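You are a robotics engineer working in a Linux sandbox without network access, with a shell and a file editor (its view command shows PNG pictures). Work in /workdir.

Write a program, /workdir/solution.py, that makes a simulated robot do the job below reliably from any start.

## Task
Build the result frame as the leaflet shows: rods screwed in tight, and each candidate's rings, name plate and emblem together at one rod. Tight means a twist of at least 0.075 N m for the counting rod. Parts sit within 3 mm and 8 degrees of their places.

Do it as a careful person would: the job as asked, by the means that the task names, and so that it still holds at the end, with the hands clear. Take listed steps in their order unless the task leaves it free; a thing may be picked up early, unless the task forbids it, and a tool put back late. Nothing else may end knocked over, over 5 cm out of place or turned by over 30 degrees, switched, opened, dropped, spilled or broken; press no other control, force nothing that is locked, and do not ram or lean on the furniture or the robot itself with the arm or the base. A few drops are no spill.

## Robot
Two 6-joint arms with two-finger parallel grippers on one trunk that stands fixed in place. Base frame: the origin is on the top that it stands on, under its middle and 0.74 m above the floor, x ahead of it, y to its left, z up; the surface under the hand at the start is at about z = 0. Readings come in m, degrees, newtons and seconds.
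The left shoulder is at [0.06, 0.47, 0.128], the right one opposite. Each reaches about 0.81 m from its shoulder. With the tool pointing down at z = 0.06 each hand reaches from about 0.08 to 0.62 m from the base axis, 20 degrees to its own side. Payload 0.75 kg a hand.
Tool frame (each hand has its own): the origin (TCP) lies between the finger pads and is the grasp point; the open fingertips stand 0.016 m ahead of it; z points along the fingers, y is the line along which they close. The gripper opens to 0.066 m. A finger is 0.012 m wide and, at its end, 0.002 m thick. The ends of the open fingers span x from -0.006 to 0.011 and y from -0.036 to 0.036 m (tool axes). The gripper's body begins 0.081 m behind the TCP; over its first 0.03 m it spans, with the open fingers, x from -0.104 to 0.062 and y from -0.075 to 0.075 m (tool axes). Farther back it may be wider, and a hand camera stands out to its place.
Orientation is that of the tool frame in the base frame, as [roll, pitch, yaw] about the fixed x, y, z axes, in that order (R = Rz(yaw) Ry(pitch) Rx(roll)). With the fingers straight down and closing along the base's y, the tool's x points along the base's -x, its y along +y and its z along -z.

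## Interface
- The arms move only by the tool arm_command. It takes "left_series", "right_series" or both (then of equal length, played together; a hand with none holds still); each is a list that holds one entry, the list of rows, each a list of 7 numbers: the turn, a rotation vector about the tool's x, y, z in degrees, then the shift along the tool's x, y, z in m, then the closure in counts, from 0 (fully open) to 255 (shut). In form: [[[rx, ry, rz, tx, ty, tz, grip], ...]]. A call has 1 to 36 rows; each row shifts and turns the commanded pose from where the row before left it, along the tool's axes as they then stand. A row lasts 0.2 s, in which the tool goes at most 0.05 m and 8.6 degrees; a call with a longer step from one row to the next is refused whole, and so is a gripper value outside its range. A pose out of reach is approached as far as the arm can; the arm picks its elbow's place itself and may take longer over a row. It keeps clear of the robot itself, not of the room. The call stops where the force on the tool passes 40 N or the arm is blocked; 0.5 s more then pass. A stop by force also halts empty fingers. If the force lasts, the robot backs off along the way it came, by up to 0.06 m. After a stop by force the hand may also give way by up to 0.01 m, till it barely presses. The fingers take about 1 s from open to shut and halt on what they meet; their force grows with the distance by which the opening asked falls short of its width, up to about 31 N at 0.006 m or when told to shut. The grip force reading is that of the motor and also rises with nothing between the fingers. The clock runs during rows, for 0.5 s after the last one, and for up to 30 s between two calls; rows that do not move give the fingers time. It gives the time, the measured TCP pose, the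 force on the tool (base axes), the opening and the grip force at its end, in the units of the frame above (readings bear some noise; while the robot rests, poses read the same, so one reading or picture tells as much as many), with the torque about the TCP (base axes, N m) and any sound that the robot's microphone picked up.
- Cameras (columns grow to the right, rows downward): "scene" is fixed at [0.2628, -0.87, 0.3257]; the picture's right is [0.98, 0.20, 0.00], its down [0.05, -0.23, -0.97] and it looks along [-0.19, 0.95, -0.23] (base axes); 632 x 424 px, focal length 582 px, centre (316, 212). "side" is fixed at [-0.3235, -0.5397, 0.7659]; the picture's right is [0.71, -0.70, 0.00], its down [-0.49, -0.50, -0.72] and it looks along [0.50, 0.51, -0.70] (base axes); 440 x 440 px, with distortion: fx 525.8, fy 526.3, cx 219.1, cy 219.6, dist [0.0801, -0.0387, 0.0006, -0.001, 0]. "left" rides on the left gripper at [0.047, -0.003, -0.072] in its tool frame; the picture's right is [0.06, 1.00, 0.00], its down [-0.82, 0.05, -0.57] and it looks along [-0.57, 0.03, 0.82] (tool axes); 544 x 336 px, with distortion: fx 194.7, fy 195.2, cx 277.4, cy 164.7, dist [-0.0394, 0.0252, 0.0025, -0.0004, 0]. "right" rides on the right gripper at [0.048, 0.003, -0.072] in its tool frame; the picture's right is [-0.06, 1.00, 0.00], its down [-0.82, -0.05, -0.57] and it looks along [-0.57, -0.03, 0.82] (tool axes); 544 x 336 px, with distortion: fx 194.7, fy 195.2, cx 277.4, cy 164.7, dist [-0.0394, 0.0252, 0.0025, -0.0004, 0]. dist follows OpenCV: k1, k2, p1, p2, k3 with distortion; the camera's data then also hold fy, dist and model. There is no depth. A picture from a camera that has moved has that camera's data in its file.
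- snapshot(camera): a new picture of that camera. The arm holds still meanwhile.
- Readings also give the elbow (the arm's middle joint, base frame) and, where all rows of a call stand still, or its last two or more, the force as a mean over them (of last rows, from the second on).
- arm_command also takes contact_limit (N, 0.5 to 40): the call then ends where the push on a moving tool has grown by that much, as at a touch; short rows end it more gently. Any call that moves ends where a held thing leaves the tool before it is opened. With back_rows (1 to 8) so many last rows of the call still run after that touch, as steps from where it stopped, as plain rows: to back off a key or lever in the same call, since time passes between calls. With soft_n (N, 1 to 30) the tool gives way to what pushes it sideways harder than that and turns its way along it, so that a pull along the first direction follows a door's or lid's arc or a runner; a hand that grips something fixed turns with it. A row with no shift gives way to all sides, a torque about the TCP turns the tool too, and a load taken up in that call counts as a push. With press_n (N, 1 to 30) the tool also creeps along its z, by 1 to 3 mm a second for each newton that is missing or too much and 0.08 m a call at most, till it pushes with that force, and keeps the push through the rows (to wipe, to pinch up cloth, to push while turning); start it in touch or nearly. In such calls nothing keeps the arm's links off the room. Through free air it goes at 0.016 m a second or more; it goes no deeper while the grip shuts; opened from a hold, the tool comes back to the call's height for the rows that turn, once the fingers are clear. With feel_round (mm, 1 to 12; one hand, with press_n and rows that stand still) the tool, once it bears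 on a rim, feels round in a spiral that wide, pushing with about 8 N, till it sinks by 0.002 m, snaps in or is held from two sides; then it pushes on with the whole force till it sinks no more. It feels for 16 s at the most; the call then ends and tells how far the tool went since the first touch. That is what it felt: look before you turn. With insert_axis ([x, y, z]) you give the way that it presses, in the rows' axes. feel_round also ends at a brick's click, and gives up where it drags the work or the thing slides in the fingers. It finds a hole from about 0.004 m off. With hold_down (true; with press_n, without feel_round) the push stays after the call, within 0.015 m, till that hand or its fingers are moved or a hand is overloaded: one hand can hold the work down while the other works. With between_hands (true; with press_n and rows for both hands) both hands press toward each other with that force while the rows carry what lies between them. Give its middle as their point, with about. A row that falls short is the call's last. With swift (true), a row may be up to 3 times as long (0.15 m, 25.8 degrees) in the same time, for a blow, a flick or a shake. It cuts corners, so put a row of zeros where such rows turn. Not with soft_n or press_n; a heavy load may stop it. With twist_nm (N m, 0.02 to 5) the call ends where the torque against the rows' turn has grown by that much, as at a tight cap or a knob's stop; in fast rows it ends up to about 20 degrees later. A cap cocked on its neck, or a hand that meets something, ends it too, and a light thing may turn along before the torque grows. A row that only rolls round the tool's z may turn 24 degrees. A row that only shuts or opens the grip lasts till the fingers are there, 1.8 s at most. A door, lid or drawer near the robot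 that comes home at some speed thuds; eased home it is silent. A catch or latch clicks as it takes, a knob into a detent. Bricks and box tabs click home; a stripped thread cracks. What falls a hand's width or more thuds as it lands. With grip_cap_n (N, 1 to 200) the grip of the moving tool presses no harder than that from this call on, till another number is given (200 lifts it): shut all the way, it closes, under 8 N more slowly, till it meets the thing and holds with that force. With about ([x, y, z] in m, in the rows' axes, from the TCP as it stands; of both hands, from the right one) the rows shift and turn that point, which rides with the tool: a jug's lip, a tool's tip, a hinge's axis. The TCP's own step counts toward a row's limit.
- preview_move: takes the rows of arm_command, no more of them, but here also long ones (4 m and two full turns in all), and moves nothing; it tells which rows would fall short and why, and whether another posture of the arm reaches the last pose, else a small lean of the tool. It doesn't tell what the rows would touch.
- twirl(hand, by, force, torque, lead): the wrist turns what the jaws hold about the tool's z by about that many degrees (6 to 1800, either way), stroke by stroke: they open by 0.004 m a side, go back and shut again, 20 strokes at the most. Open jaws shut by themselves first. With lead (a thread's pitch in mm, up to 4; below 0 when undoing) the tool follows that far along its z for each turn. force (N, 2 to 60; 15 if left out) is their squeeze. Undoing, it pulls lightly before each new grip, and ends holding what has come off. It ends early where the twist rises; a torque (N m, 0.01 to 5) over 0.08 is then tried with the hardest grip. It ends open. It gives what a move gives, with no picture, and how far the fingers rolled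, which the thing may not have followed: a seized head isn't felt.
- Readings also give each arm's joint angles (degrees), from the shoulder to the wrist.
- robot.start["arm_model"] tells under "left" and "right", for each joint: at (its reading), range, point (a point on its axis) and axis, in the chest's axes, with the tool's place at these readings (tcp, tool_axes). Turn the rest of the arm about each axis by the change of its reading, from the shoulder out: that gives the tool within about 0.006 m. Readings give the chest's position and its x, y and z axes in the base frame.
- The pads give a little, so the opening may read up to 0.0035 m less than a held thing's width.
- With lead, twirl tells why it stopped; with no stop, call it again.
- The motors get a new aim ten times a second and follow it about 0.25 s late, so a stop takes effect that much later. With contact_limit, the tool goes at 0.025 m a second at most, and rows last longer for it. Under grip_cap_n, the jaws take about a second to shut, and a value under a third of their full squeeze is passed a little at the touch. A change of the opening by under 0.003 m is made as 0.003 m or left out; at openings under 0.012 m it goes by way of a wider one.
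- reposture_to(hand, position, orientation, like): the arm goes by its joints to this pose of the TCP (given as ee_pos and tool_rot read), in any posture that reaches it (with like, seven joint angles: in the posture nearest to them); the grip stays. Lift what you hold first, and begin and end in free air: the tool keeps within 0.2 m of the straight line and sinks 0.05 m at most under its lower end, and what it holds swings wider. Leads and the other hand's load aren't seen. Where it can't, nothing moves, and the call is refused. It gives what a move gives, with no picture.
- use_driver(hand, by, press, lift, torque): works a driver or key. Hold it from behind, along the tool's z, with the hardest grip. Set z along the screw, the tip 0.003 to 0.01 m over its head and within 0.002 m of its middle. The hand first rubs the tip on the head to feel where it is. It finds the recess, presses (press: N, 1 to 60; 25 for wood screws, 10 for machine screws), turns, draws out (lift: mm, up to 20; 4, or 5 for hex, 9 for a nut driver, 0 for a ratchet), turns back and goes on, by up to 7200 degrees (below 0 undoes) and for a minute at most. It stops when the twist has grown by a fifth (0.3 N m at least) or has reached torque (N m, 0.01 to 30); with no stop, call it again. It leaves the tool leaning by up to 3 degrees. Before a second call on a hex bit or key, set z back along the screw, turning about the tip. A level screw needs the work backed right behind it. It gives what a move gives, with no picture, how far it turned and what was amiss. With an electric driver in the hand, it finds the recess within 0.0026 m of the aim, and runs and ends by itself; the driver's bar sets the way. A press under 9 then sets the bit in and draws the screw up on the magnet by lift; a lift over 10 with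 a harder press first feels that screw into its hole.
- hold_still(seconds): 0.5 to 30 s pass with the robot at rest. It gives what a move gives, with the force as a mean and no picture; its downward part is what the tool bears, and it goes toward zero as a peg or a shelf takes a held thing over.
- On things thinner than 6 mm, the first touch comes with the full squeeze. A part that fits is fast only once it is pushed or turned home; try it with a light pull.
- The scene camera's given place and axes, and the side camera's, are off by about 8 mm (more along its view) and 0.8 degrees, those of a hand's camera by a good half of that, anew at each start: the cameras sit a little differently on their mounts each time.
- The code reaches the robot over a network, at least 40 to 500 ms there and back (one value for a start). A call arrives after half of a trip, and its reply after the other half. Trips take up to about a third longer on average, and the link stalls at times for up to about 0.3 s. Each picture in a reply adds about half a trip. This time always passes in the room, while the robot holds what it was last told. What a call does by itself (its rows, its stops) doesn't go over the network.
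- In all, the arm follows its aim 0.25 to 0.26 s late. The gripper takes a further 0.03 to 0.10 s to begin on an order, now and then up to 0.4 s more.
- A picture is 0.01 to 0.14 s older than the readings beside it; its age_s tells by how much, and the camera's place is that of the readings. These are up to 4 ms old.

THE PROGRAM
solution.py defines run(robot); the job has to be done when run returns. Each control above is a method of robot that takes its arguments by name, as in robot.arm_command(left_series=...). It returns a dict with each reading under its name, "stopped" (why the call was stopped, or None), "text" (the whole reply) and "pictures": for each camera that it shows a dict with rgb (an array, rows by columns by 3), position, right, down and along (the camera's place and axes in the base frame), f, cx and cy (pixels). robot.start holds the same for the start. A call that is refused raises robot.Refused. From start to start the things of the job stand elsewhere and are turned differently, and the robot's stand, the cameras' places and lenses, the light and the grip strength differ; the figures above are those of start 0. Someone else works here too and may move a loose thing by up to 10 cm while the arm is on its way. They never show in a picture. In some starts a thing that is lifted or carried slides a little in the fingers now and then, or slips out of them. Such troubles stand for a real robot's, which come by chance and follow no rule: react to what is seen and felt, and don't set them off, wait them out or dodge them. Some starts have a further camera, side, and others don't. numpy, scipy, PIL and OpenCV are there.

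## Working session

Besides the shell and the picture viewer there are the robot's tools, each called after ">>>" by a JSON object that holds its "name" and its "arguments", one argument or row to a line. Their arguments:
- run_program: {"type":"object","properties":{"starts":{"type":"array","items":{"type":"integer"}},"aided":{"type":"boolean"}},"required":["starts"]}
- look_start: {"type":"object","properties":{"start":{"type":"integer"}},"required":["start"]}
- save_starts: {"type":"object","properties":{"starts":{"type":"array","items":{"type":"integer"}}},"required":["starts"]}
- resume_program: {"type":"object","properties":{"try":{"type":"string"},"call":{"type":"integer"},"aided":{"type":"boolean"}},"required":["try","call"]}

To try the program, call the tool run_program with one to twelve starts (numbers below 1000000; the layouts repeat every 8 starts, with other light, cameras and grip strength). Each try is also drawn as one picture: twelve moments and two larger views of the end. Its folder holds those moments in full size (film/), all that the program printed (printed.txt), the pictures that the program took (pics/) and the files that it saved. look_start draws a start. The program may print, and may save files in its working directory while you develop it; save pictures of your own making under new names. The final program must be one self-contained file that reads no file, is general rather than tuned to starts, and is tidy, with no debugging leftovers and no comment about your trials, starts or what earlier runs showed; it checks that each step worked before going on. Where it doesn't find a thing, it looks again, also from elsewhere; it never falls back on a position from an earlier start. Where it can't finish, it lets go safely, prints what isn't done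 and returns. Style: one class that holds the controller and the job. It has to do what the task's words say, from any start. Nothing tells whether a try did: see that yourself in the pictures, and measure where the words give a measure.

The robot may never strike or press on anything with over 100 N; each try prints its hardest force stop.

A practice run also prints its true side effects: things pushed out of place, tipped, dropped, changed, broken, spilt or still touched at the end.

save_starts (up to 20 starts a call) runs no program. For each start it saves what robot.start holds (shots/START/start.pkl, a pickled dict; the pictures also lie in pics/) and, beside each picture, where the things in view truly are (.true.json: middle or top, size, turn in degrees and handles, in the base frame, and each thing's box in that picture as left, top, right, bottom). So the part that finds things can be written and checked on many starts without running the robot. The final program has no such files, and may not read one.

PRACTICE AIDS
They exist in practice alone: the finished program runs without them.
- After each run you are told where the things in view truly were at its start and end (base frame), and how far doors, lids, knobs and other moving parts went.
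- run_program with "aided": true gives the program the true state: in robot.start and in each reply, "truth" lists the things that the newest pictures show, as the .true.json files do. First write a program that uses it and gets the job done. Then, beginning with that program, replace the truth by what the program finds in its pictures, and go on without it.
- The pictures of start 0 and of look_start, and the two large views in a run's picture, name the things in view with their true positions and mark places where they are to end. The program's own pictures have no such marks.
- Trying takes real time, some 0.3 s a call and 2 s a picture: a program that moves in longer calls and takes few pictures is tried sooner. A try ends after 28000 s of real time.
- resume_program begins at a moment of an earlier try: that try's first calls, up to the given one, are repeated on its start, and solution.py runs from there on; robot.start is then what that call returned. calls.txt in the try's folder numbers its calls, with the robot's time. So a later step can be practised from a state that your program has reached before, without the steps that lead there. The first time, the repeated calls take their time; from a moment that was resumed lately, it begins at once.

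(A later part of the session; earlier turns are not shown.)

```bash
cd /workdir && wc -l src/* && cat src/a_head.py
```

```text
  373 src/a_head.py
  285 src/b_see.py
  218 src/c_move.py
  364 src/d_job.py
 1240 total
"""Builds the result frame with two arms and their hand cameras.

The arms are first calibrated against the parts on the table. Every part is then found by fitting
its edges to the pictures, looked at again before it is taken and while it is held, and checked
once it has been put in. Lengths are in metres and angles in degrees, unless a name says otherwise.
"""
from itertools import product
from types import SimpleNamespace

import cv2
import numpy as np
from numpy.linalg import inv, norm
from scipy.spatial import ConvexHull
from scipy.spatial.transform import Rotation

MM = 1e-3
HANDS = ("left", "right")
SIDE = {"left": 1, "right": -1}
X, Y, Z = np.eye(3)


# ---------------------------------------------------------------- frames

def shift(x=0.0, y=0.0, z=0.0):
    pose = np.eye(4)
    pose[:3, 3] = x, y, z
    return pose


def turn(axis, degrees):
    pose = np.eye(4)
    pose[:3, :3] = cv2.Rodrigues(np.radians(degrees) * axis)[0]
    return pose


def from_twist(twist):
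    """The pose of a shift and a rotation vector in radians."""
    pose = shift(*twist[:3])
    pose[:3, :3] = cv2.Rodrigues(np.array(twist[3:], float))[0]
    return pose


def to_twist(pose):
    return np.r_[pose[:3, 3], Rotation.from_matrix(pose[:3, :3]).as_rotvec()]


def apply(pose, points):
    return np.asarray(points) @ pose[:3, :3].T + pose[:3, 3]


def unit(vectors):
    return vectors / (norm(vectors, axis=-1, keepdims=True) + 1e-12)


def yaw_of(pose):
    return np.degrees(np.arctan2(pose[1, 0], pose[0, 0]))


def lean_of(pose):
    return np.degrees(np.arccos(np.clip(abs(pose[2, 2]), 0, 1)))


def pointing_down(azimuth, tilt=0.0):
    """A tool whose camera looks towards the azimuth and whose fingers lean that way by the tilt."""
    return turn(Z, azimuth) @ turn(Y, 180 - tilt)


# ---------------------------------------------------------------- arms

SHOULDER = np.array([0.06, 0.47, 0.128])
UPPER_ARM = np.array([0.06, 0.0, 0.3])
FOREARM = 0.3
WRIST_TO_TCP = 0.1997
JOINT_LOW = np.array([-170, -100, 22, -170, -100, -170])
JOINT_HIGH = np.array([170, 67, 170, 170, 121, 170])


def shoulder_of(hand):
    return SHOULDER * [1, SIDE[hand], 1]


def forward(hand, joints):
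    """The tool's pose at these joint angles."""
    s = -SIDE[hand]
    return (shift(*shoulder_of(hand)) @ turn(Z, s * joints[0]) @ turn(Y, joints[1])
            @ shift(*UPPER_ARM) @ turn(Y, joints[2] - 90) @ shift(FOREARM) @ turn(X, s * joints[3])
            @ turn(Y, joints[4]) @ turn(X, s * joints[5]) @ shift(WRIST_TO_TCP) @ turn(Y, 90))


def inverse(hand, tool):
    """The joint angles, with elbow and wrist up, for a pose of the tool; None if out of reach."""
    s = -SIDE[hand]
    wrist = apply(tool, [0, 0, -WRIST_TO_TCP]) - shoulder_of(hand)
    upper, span = norm(UPPER_ARM), norm(wrist)
    if not 0.05 < span < upper + FOREARM:
        return None
    waist = np.degrees(np.arctan2(wrist[1], wrist[0]))
    rise = np.arcsin(wrist[2] / span)
    lift = np.arccos((upper ** 2 + span ** 2 - FOREARM ** 2) / (2 * upper * span))
    bend = np.arccos((span ** 2 - upper ** 2 - FOREARM ** 2) / (2 * upper * FOREARM))
    rest = np.arctan2(UPPER_ARM[2], UPPER_ARM[0])
    shoulder, elbow = np.degrees([rest - rise - lift, np.pi / 2 - rest + bend])
    m = (turn(Z, waist) @ turn(Y, shoulder + elbow - 90)).T @ tool @ turn(Y, -90)
    a, b, c = np.degrees([np.arctan2(m[1, 0], -m[2, 0]), np.arccos(np.clip(m[0, 0], -1, 1)),
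                          np.arctan2(m[0, 1], m[0, 2])])
    return np.array([s * waist, shoulder, elbow, s * a, b, s * c])


# ---------------------------------------------------------------- shapes, given in mm

CLASSES = ("wood", "yellow", "green", "blue")
COLOURS = CLASSES + ("brass", "steel", "hole", "dark")


def solid(points, colour):
    """A convex body with its planes, its edges and the normals of the faces beside each edge."""
    points = np.asarray(points, float) * MM
    hull = ConvexHull(points)
    normals = hull.equations[:, :3]
    edges = [(points[np.delete(hull.simplices[a], k)], normals[[a, b]])
             for a in range(len(normals)) for k, b in enumerate(hull.neighbors[a])
             if a < b and normals[a] @ normals[b] < 0.9999]
    centre = (points.min(0) + points.max(0)) / 2
    return SimpleNamespace(
        planes=np.unique(hull.equations.round(7), axis=0), colour=COLOURS.index(colour),
        ends=np.array([e[0] for e in edges]), normals=np.array([e[1] for e in edges]),
        points=points, faces=points[hull.simplices], centre=centre, radius=norm(points - centre, axis=1).max())


def box(xs, ys, zs, colour):
    return solid([(x, y, z) for x in xs for y in ys for z in zs], colour)


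def circle(radius, sides=24):
    angles = np.arange(sides) * 2 * np.pi / sides
    return np.c_[np.cos(angles), np.sin(angles)] * radius * 2 / (1 + np.cos(np.pi / sides))


def round_body(x, y, profile, colour, sides=24):
    """A body of revolution about a vertical axis, from its (radius, height) pairs."""
    return solid([(x + a, y + b, z) for radius, z in profile for a, b in circle(radius, sides)], colour)


def hole(x, y, z, radius):
    return round_body(x, y, [(radius, z - 0.02), (radius, z + 0.02)], "hole", 12)


def cutout(outline, thickness, colour):
    """An upright flat figure from its (y, z) outline."""
    return solid([(x, y, z) for y, z in outline for x in (-thickness / 2, thickness / 2)], colour)


def around(middle, half):
    return middle - half, middle + half


def moved(solids, pose):
    return [solid(apply(pose, s.points) / MM, COLOURS[s.colour]) for s in solids if COLOURS[s.colour] != "hole"]


PITCH = 85
POCKET_X, HOLE_X = -34, 20
BASE_TOP, POCKET_DEPTH = 30, 8
RACK_TOP, RACK_PITCH, RACK_FLOOR = 40, 60, 6
ROD_LENGTH, STUD_LENGTH, THREAD_LENGTH = 105, 11, 6.5
RING_HEIGHT, BAR_HEIGHT, SOCKET_DEPTH, PEG_HEIGHT = 16, 18, 10, 12


def base_solids(colour):
    solids = [box(around(0, 55), around(0, 140), (16, BASE_TOP), colour),
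              box(around(0, 55), around(0, 140), (0, 16), "dark")]
    rim = BASE_TOP, BASE_TOP + POCKET_DEPTH
    for y in (-PITCH, 0, PITCH):
        solids.append(hole(HOLE_X, y, BASE_TOP, 3.4))
        for s in (-1, 1):
            solids.append(box(around(POCKET_X + s * 9.35, 1.15), around(y, 31.5), rim, "brass"))
            solids.append(box(around(POCKET_X, 10.5), around(y + s * 30.35, 1.15), rim, "brass"))
    return solids


def rack_solids(colour):
    return [box(around(0, 30), around(0, 90), (0, RACK_TOP), colour)]


def bar_solids(colour):
    return [box(around(0, 16), around(0, 110), (0, BAR_HEIGHT), colour)] + [
        box(around(0, 3.7), around(y, 3.7), (BAR_HEIGHT, BAR_HEIGHT + PEG_HEIGHT), "steel") for y in (-PITCH, 0, PITCH)]


def rod_solids(colour):
    return [round_body(0, 0, [(6, 0), (6, ROD_LENGTH - 1.4), (4.7, ROD_LENGTH)], colour, 16),
            round_body(0, 0, [(1.8, -STUD_LENGTH), (2.8, 2 - STUD_LENGTH), (2.8, 0)], colour, 12)]


def ring_solids(colour):
    edge = [(19.6, 0), (20.5, 0.5), (21, 1.4)]
    return [round_body(0, 0, edge + [(radius, RING_HEIGHT - z) for radius, z in edge], colour),
            hole(0, 0, RING_HEIGHT, 6.6)]


def plate_solids(colour):
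    return [box(around(0, 7), around(0, 28), (0, 30), colour)]


def emblem_foot(colour):
    return [box(around(0, 12), around(0, 12), (0, 18), colour), box(around(0, 4), around(0, 4), (18, 32), colour)]


def star_solids(colour):
    def corner(radius, degrees):
        return radius * np.sin(np.radians(degrees)), 39 + radius * np.cos(np.radians(degrees))
    return emblem_foot(colour) + [
        cutout([corner(0, 0), corner(10.6, a - 36), corner(24, a), corner(10.6, a + 36)], 9, colour)
        for a in range(0, 360, 72)]


def tree_solids(colour):
    return emblem_foot(colour) + [cutout(circle(17.4) + [0, 44.8], 9, colour)]


def book_solids(colour):
    return emblem_foot(colour) + [
        cutout([(0, 23), (s * 21.5, 28.5), (s * 21.5, 56), (0, 49)], 8.5, colour) for s in (-1, 1)]


def finger_solids(width, margin=0.0):
    """The fingers in the tool's frame, each as a pointed front and a root."""
    sections = [(16.5, -2, 8.5, 0, 3), (-22, -16, 16, 2, 17), (-40, -23, 22, 3, 22), (-52, -27, 32, 3, 22),
                (-78, -24, 24, 3, 22)]
    rings = [[(x, y, z + margin) for x in (back - margin, front + margin) for y in (inner - margin, outer + margin)]
             for z, back, front, inner, outer in sections]
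    return [solid([(x, s * (width / MM / 2 + y), z) for x, y, z in sum(piece, [])], "dark")
            for s in (-1, 1) for piece in (rings[:3], rings[2:])]


def room_solids():
    """What the hands keep away from: the mast, the arms' feet, and the back of the table with the leaflet."""
    solids = [round_body(0, 0, [(58, 0), (58, 45)], "dark", 12),
              solid([(x + a, b, z) for x, z in ((0, 0), (-30, 600)) for a, b in circle(42, 12)], "dark"),
              solid([(x, y, z) for x, z in ((415, 0), (470, 400), (700, 0), (700, 400)) for y in (-300, 300)], "dark")]
    for y in (-470, 470):
        solids += [round_body(60, y, [(104, 0), (104, 20)], "dark", 8), round_body(60, y, [(90, 0), (90, 100), (80, 170)], "dark", 12)]
    return solids


def body_solids():
    """The gripper behind its fingers: the rail, the cameras on both sides, the wrist."""
    return [box(xs, around(0, half), zs, "dark") for xs, half, zs in (
        ((-6, 6), 6, (-79, -71)), ((-26, 26), 75, (-105, -79)), ((-104, -26), 24, (-140, -85)),
        ((26, 62), 18, (-105, -68)), ((-36, 36), 40, (-200, -105)))]


def surface_points(solids, spacing=0.008):
    """Points spread over the faces of the solids, their corners among them."""
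    points = []
    for face in np.concatenate([s.faces for s in solids]):
        steps = np.linspace(0, 1, int(norm(face - np.roll(face, 1, 0), axis=1).max() / spacing * 1.5) + 2)
        a, b = (v.ravel() for v in np.meshgrid(steps, steps))
        points.append((np.c_[a, b, 1 - a - b] @ face)[a + b < 1.001])
    points = np.concatenate(points)
    spread = points[np.unique(np.round(points / spacing), axis=0, return_index=True)[1]]
    return np.concatenate([spread] + [s.points for s in solids])


def depth_in(solids, points):
    """How far each point lies outside the nearest of the solids; below zero inside."""
    return np.min([(points @ s.planes[:, :3].T + s.planes[:, 3]).max(-1) for s in solids], axis=0)


def cast(eye, points, bodies):
    """Along the rays from the eye to the points: how far the first body is, and its colour."""
    rays = unit(points - eye)
    first, colour = np.full(len(rays), np.inf), np.full(len(rays), -1)
    for pose, solids in bodies:
        origin, local = apply(inv(pose), eye), rays @ pose[:3, :3]
        for s in solids:
            to_centre = s.centre - origin
            room = to_centre @ to_centre - s.radius ** 2
            near = np.flatnonzero(local @ to_centre > (np.sqrt(room) if room > 0 else -np.inf))
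            if len(near):
                slope = local[near] @ s.planes[:, :3].T + 1e-12
                t = -(s.planes[:, :3] @ origin + s.planes[:, 3]) / slope
                enter, leave = np.where(slope < 0, t, 0).max(1), np.where(slope > 0, t, np.inf).min(1)
                hit = (enter < leave) & (enter > 0) & (enter < first[near])
                first[near[hit]], colour[near[hit]] = enter[hit], s.colour
    return first, colour


def edge_points(solids, eye, spacing):
    """Points on the edges that face the eye, with tangents, outward directions and colours."""
    ends = np.concatenate([s.ends for s in solids])
    normals = np.concatenate([s.normals for s in solids])
    colour = np.concatenate([np.full(len(s.ends), s.colour) for s in solids])
    sight, along = ends.mean(1) - eye, ends[:, 1] - ends[:, 0]
    facing = np.einsum("ijk,ik->ij", normals, sight) < 0
    sharp = (normals[:, 0] * normals[:, 1]).sum(1) < 0.8
    across = np.cross(along, sight)
    angle = norm(across, axis=1) / (sight ** 2).sum(1)
    seen = ((facing[:, 0] != facing[:, 1]) | (sharp & facing.all(1))) & (angle > spacing / 5)
    counts = np.where(seen, np.clip(np.round(angle / spacing), 1, 60), 0).astype(int)
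    edge = np.repeat(np.arange(len(ends)), counts)
    part = (np.arange(len(edge)) - (np.cumsum(counts) - counts)[edge] + 0.5) / counts[edge]
    outward = unit(across) * np.sign((across * normals.sum(1)).sum(1))[:, None]
    return ends[edge, 0] + part[:, None] * along[edge], unit(along)[edge], outward[edge], colour[edge]


# ---------------------------------------------------------------- pictures

def camera_pose(picture):
    u, _, vt = np.linalg.svd(np.c_[picture["right"], picture["down"], picture["along"]])
    pose = shift(*picture["position"])
    pose[:3, :3] = u @ vt
    return pose


def project(lens, points):
    """The pixels of points given in the camera's frame; far off the picture if they are behind it."""
    depth = np.maximum(points[..., 2], 1e-4)
    x, y = points[..., 0] / depth, points[..., 1] / depth
    k1, k2, p1, p2, k3 = lens.distortion
    r2 = np.minimum(x * x + y * y, 4.0)
    gain = 1 + r2 * (k1 + r2 * (k2 + r2 * k3))
    pixels = np.stack([x * gain + 2 * p1 * x * y + p2 * (r2 + 2 * x * x),
                       y * gain + 2 * p2 * x * y + p1 * (r2 + 2 * y * y)], -1)
    return np.where(points[..., 2:] > 0.01, pixels * lens.focal + lens.centre, -1e4)


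def make_lens(picture):
    """A camera's optics, with the rays of a coarse grid of its pixels."""
    rows, columns = picture["rgb"].shape[:2]
    lens = SimpleNamespace(focal=np.array([picture["f"], picture.get("fy", picture["f"])]),
                           centre=np.array([picture["cx"], picture["cy"]]) - 0.5,
                           distortion=np.array(picture.get("dist", np.zeros(5)), float),
                           size=np.array([columns, rows]), white=None)
    grid = np.stack(np.meshgrid(np.arange(1.5, columns, 4), np.arange(1.5, rows, 4)), -1)
    flat = cv2.undistortPoints(((grid - lens.centre) / lens.focal).reshape(-1, 1, 2), np.eye(3), lens.distortion)
    lens.rays = np.dstack([flat.reshape(grid.shape), np.ones(grid.shape[:2])])
    return lens


def sample(image, pixels):
    """An image's values at an array of rows of pixel positions; zero outside it."""
    return cv2.remap(image, np.clip(pixels, -9, 9999).astype(np.float32), None, cv2.INTER_LINEAR)


def white_of(images):
    """The colour cast of a camera, from the greyish pixels of its pictures."""
    pixels = np.concatenate([image[::4, ::4].reshape(-1, 3) for image in images]).astype(np.float32)
    grey = pixels[(pixels.max(1) > 70) & (pixels.min(1) > 0.65 * pixels.max(1))]
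    return np.median(grey / grey.mean(1, keepdims=True), axis=0)


def ramp(values, start, end):
    return np.clip((values - start) / (end - start), 0, 1)


def classify(rgb, white):
    """For each pixel, how surely it is wood, yellow, green or blue, from 0 to 255."""
    hue, saturation, value = cv2.split(cv2.cvtColor(
        cv2.GaussianBlur(rgb.astype(np.float32) / white, (0, 0), 0.6), cv2.COLOR_RGB2HSV))
    lit = ramp(saturation * value, 6, 14)
    bands = [(20, 24, 36, 39, 0.15, 0.28), (35, 39, 60, 75, 0.22, 0.42),
             (65, 90, 160, 180, 0.10, 0.26), (213, 218, 245, 260, 0.16, 0.34)]
    return np.dstack([255 * ramp(hue, a, b) * ramp(hue, d, c) * ramp(saturation, low, high) * lit
                      for a, b, c, d, low, high in bands]).astype(np.uint8)


def membership(classes, colour):
    """How well pixels with these class values suit the colours, from 0 to 1."""
    weights = np.r_[[[1, 0, 0, 0], [0.45, 1, 0, 0], [0, 0, 1, 0], [0, 0, 0, 1], [0.7, 1, 0, 0]], -np.ones((3, 4))][colour]
    mixed = (classes * weights[:, None]).sum(-1) / 255
    return np.clip(np.where(weights[:, :1] < 0, 1 + mixed, mixed), 0, 1)
```

```bash
cd /workdir && cat src/b_see.py
```

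```text
# ---------------------------------------------------------------- the job

CANDIDATES = (("yellow", 5, "star"), ("green", 3, "tree"), ("blue", 2, "book"))
FIGURES = [figure for _, _, figure in CANDIDATES]
ROUND, TWOFOLD = range(0, 360, 15), (0, 180)
# For each kind of part: its shape, the turns that leave it the same, its grips (height, direction and
# width), and how far it goes down from its first touch to its seat.
KINDS = {"base": (base_solids, (0,), [], 0),
         "rack": (rack_solids, TWOFOLD, [], 0),
         "rod": (rod_solids, ROUND, [(40, 0, 12)], STUD_LENGTH - THREAD_LENGTH),
         "ring": (ring_solids, ROUND, [(9.5, 0, 42)], None),
         "plate": (plate_solids, TWOFOLD, [(22, 0, 14), (22, 90, 56)], POCKET_DEPTH),
         "bar": (bar_solids, TWOFOLD, [(10, 0, 32)], SOCKET_DEPTH),
         "star": (star_solids, TWOFOLD, [(10, 0, 24), (38, 0, 9)], PEG_HEIGHT),
         "tree": (tree_solids, TWOFOLD, [(10, 0, 24), (38, 0, 9)], PEG_HEIGHT),
         "book": (book_solids, TWOFOLD, [(10, 0, 24), (38, 0, 9)], PEG_HEIGHT)}
PAD = np.array([0.002, 0.0, 0.0105])
TILTS = (0, 10, 20, 30, 40, -15, -30)
HOVER, RELEASE = 0.02, 0.008
PUSH = 0.003
SPIRAL = [(0, 0)] * 3 + [(r * np.cos(a), r * np.sin(a)) for r, a in zip(np.linspace(0.0005, 0.0025, 22), np.arange(22) * 0.9)]
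TIGHT = 0.075
# Where the right hand looks over the table from: x, y, z, azimuth and tilt. The left hand mirrors it.
STATIONS = [(0.25, -0.22, 0.25, 0, 4), (0.20, -0.20, 0.25, 0, -12), (0.15, -0.22, 0.25, 0, -28), (0.18, -0.14, 0.25, 90, -15),
            (0.20, -0.04, 0.20, 170, -8), (0.19, 0.0, 0.18, 90, 20), (0.17, -0.03, 0.18, 20, -5)]
TABLE = (-0.08, 0.46), (-0.62, 0.62)
# Spreads of a part's pose (metres, radians): on the table, free in space, seen again, and in the fingers.
RESTING = np.array([0.02, 0.02, 1e-6, 1e-5, 1e-5, 0.3])
FLOATING = np.array([0.02, 0.02, 0.01, 0.06, 0.06, 0.2])
REVISITED = np.array([0.002, 0.002, 0.0002, 0.0005, 0.0005, 0.02])
HELD = np.array([0.0006, 0.0003, 0.0008, 0.005, 0.005, 0.005])
SLID = np.array([0.0006, 0.0003, 0.003, 0.005, 0.1, 0.005])
# Spreads of an arm's errors: its stand (a twist), its joints (radians), its camera (a twist).
ARM_SPREAD = np.r_[[0.004] * 3, [0.007] * 3, 0.01, 0.02, 0.02, 0.06, 0.06, 0.06, [0.005] * 3, [0.005] * 3]


class ResultFrameJob:
    def __init__(self, robot):
        self.robot = robot
        self.reading = robot.start
        self.arms = {hand: self.make_arm(hand) for hand in HANDS}
        self.room = room_solids()
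        self.failed = []
        self.body_points, self.finger_points = surface_points(body_solids()), surface_points(finger_solids(0), 0.006)
        self.base, self.rack, self.bar = (self.make_part(kind, "wood") for kind in ("base", "rack", "bar"))
        self.rods = [self.make_part("rod", "steel") for _ in CANDIDATES]
        self.rings = [[self.make_part("ring", colour) for _ in range(votes)] for colour, votes, _ in CANDIDATES]
        self.plates = [self.make_part("plate", colour) for colour, _, _ in CANDIDATES]
        self.emblems = [self.make_part(figure, colour) for colour, _, figure in CANDIDATES]
        self.parts = [self.base, self.rack, self.bar, *self.rods, *self.plates, *self.emblems, *sum(self.rings, [])]

    def make_arm(self, hand):
        picture = self.reading["pictures"][hand]
        tool = self.read_tool(hand)
        return SimpleNamespace(
            hand=hand, lens=make_lens(picture), mount=inv(tool) @ camera_pose(picture), errors=np.zeros(18),
            command=inverse(hand, tool), expected=inverse(hand, tool), slack=np.zeros(6), grip=0, load=None, parked=False)

    @staticmethod
    def make_part(kind, colour):
        """A part's pose is None till it is found, and is given in the tool's frame while it is held."""
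        name = f"{colour} {kind}" if colour in CLASSES[1:] else kind
        shape, turns, grips, entry = KINDS[kind]
        solids = shape(colour)
        return SimpleNamespace(kind=kind, colour=colour, name=name, solids=solids, points=surface_points(solids),
                               turns=turns, grips=grips, entry=entry, pose=None, holder=None, done=False)

    def read_tool(self, hand):
        tool = shift(*self.reading[hand + "_ee_pos"])
        tool[:3, :3] = Rotation.from_euler("xyz", self.reading[hand + "_tool_rot"], degrees=True).as_matrix()
        return tool

    # ------------------------------------------------------------ seeing

    @staticmethod
    def true_tool(arm, joints, errors=None):
        errors = arm.errors if errors is None else errors
        stand = shift(*shoulder_of(arm.hand))
        return stand @ from_twist(errors[:6]) @ inv(stand) @ forward(arm.hand, joints + np.degrees(errors[6:12]))

    def camera_of(self, view, errors=None):
        errors = view.arm.errors if errors is None else errors
        return self.true_tool(view.arm, view.joints, errors) @ view.arm.mount @ from_twist(errors[12:])

    def pose_in(self, view, part):
        """Where a part is at the moment of a picture."""
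        if part.holder is None:
            return part.pose
        return self.true_tool(part.holder, view.joints if part.holder is view.arm else self.joints(part.holder)) @ part.pose

    def make_view(self, arm, picture):
        joints = inverse(arm.hand, camera_pose(picture) @ inv(arm.mount))
        view = SimpleNamespace(arm=arm, joints=joints, rgb=picture["rgb"], classes=None,
                               fingers=finger_solids(self.reading[arm.hand + "_width"], 1.2))
        if arm.lens.white is not None:
            view.classes = classify(view.rgb, arm.lens.white)
        return view

    def bodies_in(self, view, without=None):
        known = [(self.pose_in(view, part), part.solids) for part in self.parts
                 if part.pose is not None and part is not without]
        return known + [(self.true_tool(view.arm, view.joints), view.fingers)]

    def match(self, view, part, reach, plain):
        """Finds the part's edges in a picture within so many pixels of where they should be. Unless any
        plain edge will do, its outline must have its colour on the inside."""
        lens, camera, pose = view.arm.lens, self.camera_of(view), self.pose_in(view, part)
        to_camera = inv(camera) @ pose
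        points, tangent, outward, colour = edge_points(part.solids, inv(to_camera)[:3, 3], 4 / lens.focal[0])
        pixels = project(lens, apply(to_camera, points))
        distance = norm(apply(to_camera, points), axis=1)
        shown = np.flatnonzero((pixels > 3).all(1) & (pixels < lens.size - 4).all(1) & (distance < 0.5))
        beside = points[shown] + outward[shown] * distance[shown, None] * 0.002
        first, behind = cast(camera[:3, 3], apply(pose, beside), self.bodies_in(view))
        outer = (behind != colour[shown]) & (colour[shown] != COLOURS.index("dark")) | plain
        keep = (first > distance[shown] - 0.0015) & (outer | (reach <= 3))
        shown, outer = shown[keep], outer[keep]
        if not len(shown):
            return None
        points, pixels, colour = points[shown], pixels[shown], colour[shown]
        along = unit(project(lens, apply(to_camera, points + 1e-4 * tangent[shown])) - pixels)
        normal = along[:, ::-1] * [1, -1]
        out = project(lens, apply(to_camera, points + 1e-4 * outward[shown])) - pixels
        normal *= np.sign((normal * out).sum(1))[:, None]

        steps = np.arange(-reach - 2, reach + 2.1, 0.5)
        line = pixels[:, None] + steps[:, None] * normal[:, None]
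        image = view.rgb.astype(np.float32)
        profile = sum(sample(image, line + k * along[:, None]) for k in (-1, 0, 1)) / 3
        suits = membership(sample(view.classes, line), colour)
        is_hole = colour == COLOURS.index("hole")
        suits[is_hole] = -profile[is_hole].mean(2) / 30
        strength = norm(profile[:, 2:] - profile[:, :-2], axis=2)
        before, peak, after = strength[:, 2:-4], strength[:, 3:-3], strength[:, 4:-2]
        contrasting = outer & (colour != COLOURS.index("steel")) & (not plain)
        sense = np.where(contrasting[:, None], ramp(suits[:, :-8] - suits[:, 8:], 0.05, 0.4), 0.6)
        inside = ((line > 0) & (line < lens.size - 1)).all(2)
        score = (((peak >= before) & (peak > after) & inside[:, :-8] & inside[:, 8:]) * ramp(peak, 2, 14) * sense)
        best = (score * np.exp(-(steps[4:-4] / reach) ** 2)).argmax(1)[:, None]
        before, peak, after, weight = (np.take_along_axis(v, best, 1)[:, 0] for v in (before, peak, after, score))
        offset = steps[4:-4][best[:, 0]] + 0.25 * np.clip((before - after) / (before - 2 * peak + after - 1e-6), -1, 1)
        return SimpleNamespace(view=view, part=part, points=points, normal=normal, weight=weight, outer=outer & ~is_hole,
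                               found=pixels + offset[:, None] * normal, miss=offset)

    @staticmethod
    def hinge(pose):
        """The frame in which a held part of this pose slides and swivels: at the pads, z along the part."""
        return shift(*PAD) @ turn(Y, np.degrees(np.arctan2(pose[0, 2], pose[2, 2])))

    def adjust(self, matches, parts, priors, spread, scale, arms=()):
        """One robust Gauss-Newton step on the parts' poses and the errors of the arms."""
        column = {id(item): 6 * i for i, item in enumerate(parts)}
        column.update({id(arm): 6 * len(parts) + 18 * i for i, arm in enumerate(arms)})
        weights = np.concatenate([spread] * len(parts) + [ARM_SPREAD] * len(arms)) ** -2.0
        pivots = {id(part): self.hinge(prior) if part.holder else shift(*prior[:3, 3])
                  for part, prior in zip(parts, priors)}
        state = np.concatenate([to_twist(inv(pivots[id(part)]) @ part.pose @ inv(prior) @ pivots[id(part)])
                                for part, prior in zip(parts, priors)]
                               + [arm.errors for arm in arms])
        hessian, gradient, sways = np.diag(weights), weights * state, {}
        for m in matches:
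            view, lens, camera = m.view, m.view.arm.lens, self.camera_of(m.view)
            to_camera = inv(camera) @ self.pose_in(view, m.part)
            seen = apply(to_camera, m.points)
            pixels = project(lens, seen)
            m.miss = ((pixels - m.found) * m.normal).sum(1)
            slope = np.stack([((project(lens, seen + 1e-6 * e) - pixels) * m.normal).sum(1) for e in (X, Y, Z)], 1) / 1e-6
            to_pivot = inv(pivots[id(m.part)]) @ m.part.pose
            local = slope @ to_camera[:3, :3] @ to_pivot[:3, :3].T
            jacobian = np.c_[local, np.cross(apply(to_pivot, m.points), local)]
            columns = column[id(m.part)] + np.arange(6)
            if id(view.arm) in column:
                if id(view) not in sways:
                    sways[id(view)] = np.array([to_twist(inv(camera) @ self.camera_of(view, view.arm.errors + 1e-6 * e))
                                                for e in np.eye(18)]).T / 1e-6
                jacobian = np.c_[jacobian, -np.c_[slope, np.cross(seen, slope)] @ sways[id(view)]]
                columns = np.r_[columns, column[id(view.arm)] + np.arange(18)]
            weighted = jacobian.T * (m.weight / (1 + (m.miss / scale) ** 2))
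            hessian[np.ix_(columns, columns)] += weighted @ jacobian
            gradient[columns] += weighted @ m.miss
        step = -np.linalg.solve(hessian, gradient)
        for part in parts:
            part.pose = pivots[id(part)] @ from_twist(step[column[id(part)]:][:6]) @ inv(pivots[id(part)]) @ part.pose
        for arm in arms:
            arm.errors = arm.errors + step[column[id(arm)]:][:18]

    def fit(self, views, parts, spread=RESTING, reaches=(8, 4, 2), arms=(), priors=None, plain=False):
        """Fits the parts to the pictures and returns the last matches."""
        priors = priors or [part.pose for part in parts]
        for reach in reaches:
            matches = [m for view, part in product(views, parts) if (m := self.match(view, part, reach, plain))]
            for scale in (reach / 2, reach / 3, reach / 4):
                self.adjust(matches, parts, priors, spread, scale, arms)
        return matches

    @staticmethod
    def support(matches):
        """The share of the outline that was found in its place; little if little of it shows."""
        found = sum((m.outer & (m.weight > 0.15) & (abs(m.miss) < 1.2)).sum() for m in matches)
        return found / (sum(m.outer.sum() for m in matches) + 3)

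    @staticmethod
    def agreement(matches):
        """How closely all the edges were found, from 0 to 1."""
        found = sum((ramp(m.weight, 0, 0.4) * np.exp(-m.miss ** 2)).sum() for m in matches)
        return found / (sum(len(m.miss) for m in matches) + 3)

    def evidence(self, view, part):
        """Per pixel: 1 where the part's colour shows unexplained, -1 where it does not, 0 if unknown."""
        lens, camera = view.arm.lens, self.camera_of(view)
        first, _ = cast(camera[:3, 3], apply(camera, lens.rays.reshape(-1, 3)), self.bodies_in(view, part))
        free = cv2.resize(np.isinf(first).reshape(lens.rays.shape[:2]).astype(np.uint8), tuple(lens.size))
        colours = view.classes.astype(np.float32) / 255
        own = colours[..., CLASSES.index(part.colour)] + (colours[..., 1] if part is self.base else 0)
        known = cv2.erode(free, np.ones((5, 5))) * np.maximum(ramp(view.rgb.max(2), 35, 60), own)
        return np.dstack([(2 * np.minimum(own, 1) - 1) * known, known]).astype(np.float32)

    def guesses(self, views, part, count):
        """The upright poses on the table at which the part's colour and section agree best with the pictures."""
        solids = [s for s in part.solids if COLOURS[s.colour] == part.colour]
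        corners = np.concatenate([s.points for s in solids])
        low, high, size = corners[:, 2].min(), corners[:, 2].max(), norm(corners[:, :2], axis=1).max()
        step = 0.005 if size > 0.05 else 0.003
        grid = np.stack(np.meshgrid(*(np.arange(a, b, step) for a, b in TABLE), indexing="ij"), -1)
        heights = np.linspace(low, high, 9)[[1, 4, 7]]
        layers = np.zeros((3, *grid.shape), np.float32)
        for view in views:
            evidence, to_camera = self.evidence(view, part), inv(self.camera_of(view))
            for layer, z in zip(layers, heights):
                seen = apply(to_camera, np.dstack([grid, np.full(grid.shape[:2], z)]))
                layer += sample(evidence, project(view.arm.lens, seen)) * ramp(norm(seen, axis=2), 0.6, 0.3)[..., None]
        layers = layers[..., 0] / (layers[..., 1] + 0.3)
        span = np.arange(-round(size / step) - 3, round(size / step) + 4) * step
        patch = np.stack(np.meshgrid(span, span, indexing="ij"), -1)
        yaws = [0] if part.kind == "ring" else np.arange(-90, 90, 4 if size > 0.05 else 12)
        scores = np.zeros((len(yaws), *grid.shape[:2]), np.float32)
        for score, yaw in zip(scores, yaws):
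            for k, (layer, z) in enumerate(zip(layers, heights)):
                depth = depth_in(solids, apply(turn(Z, -yaw), np.dstack([patch, np.full(patch.shape[:2], z)])))
                inside, rim = depth < step / 4, (depth > step) & (depth < 3 * step)
                kernel = inside / inside.sum() / 3 - (k == 1) * rim / rim.sum() / 3
                score += cv2.filter2D(layer, -1, kernel.astype(np.float32), borderType=cv2.BORDER_CONSTANT)
        best, poses = scores.max(0), []
        while len(poses) < count and best.max() > 0.25:
            i, j = np.unravel_index(best.argmax(), best.shape)
            poses.append(shift(*grid[i, j]) @ turn(Z, yaws[scores[:, i, j].argmax()]))
            best[norm(grid - grid[i, j], axis=2) < 0.025] = 0
        return poses

    def find(self, views, part, count=3):
        """Searches the whole table for a part. Its pose is None afterwards if it does not show."""
        best, best_support = None, 0.55
        quarters = (0, 90) if part.kind in FIGURES else (0,)
        for guess in [pose @ turn(Z, angle) for pose in self.guesses(views, part, count) for angle in quarters]:
            part.pose = guess
            support = self.support(self.fit(views, [part]))
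            if support > best_support + 0.05:
                best, best_support = part.pose, support
            if support > 0.85:
                break
        part.pose = best
        return best is not None

    def calibrate(self, views):
        """Finds the base in each picture by itself, then the arms' errors that make the pictures agree."""
        arms = list(self.arms.values())
        for arm in arms:
            arm.lens.white = white_of([view.rgb for view in views if view.arm is arm])
        matches, poses = [], []
        for view in views:
            view.classes = classify(view.rgb, view.arm.lens.white)
            for guess in self.guesses([view], self.base, 1):
                self.base.pose = guess
                found = self.fit([view], [self.base], FLOATING, (14, 10, 6, 4, 3, 2))
                if self.support(found) > 0.5:
                    matches += found
                    poses.append([*guess[:2, 3], yaw_of(guess)])
        if any(sum(m.view.arm is arm for m in matches) < 2 for arm in arms):
            return False
        x, y, yaw = np.median(poses, axis=0)
        self.base.pose = prior = shift(x, y) @ turn(Z, yaw)
        for scale in np.geomspace(40, 0.7, 12):
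            self.adjust(matches, [self.base], [prior], RESTING, scale, arms)
        return self.support(self.fit(views, [self.base], RESTING, (4, 3, 2), arms)) > 0.55
```

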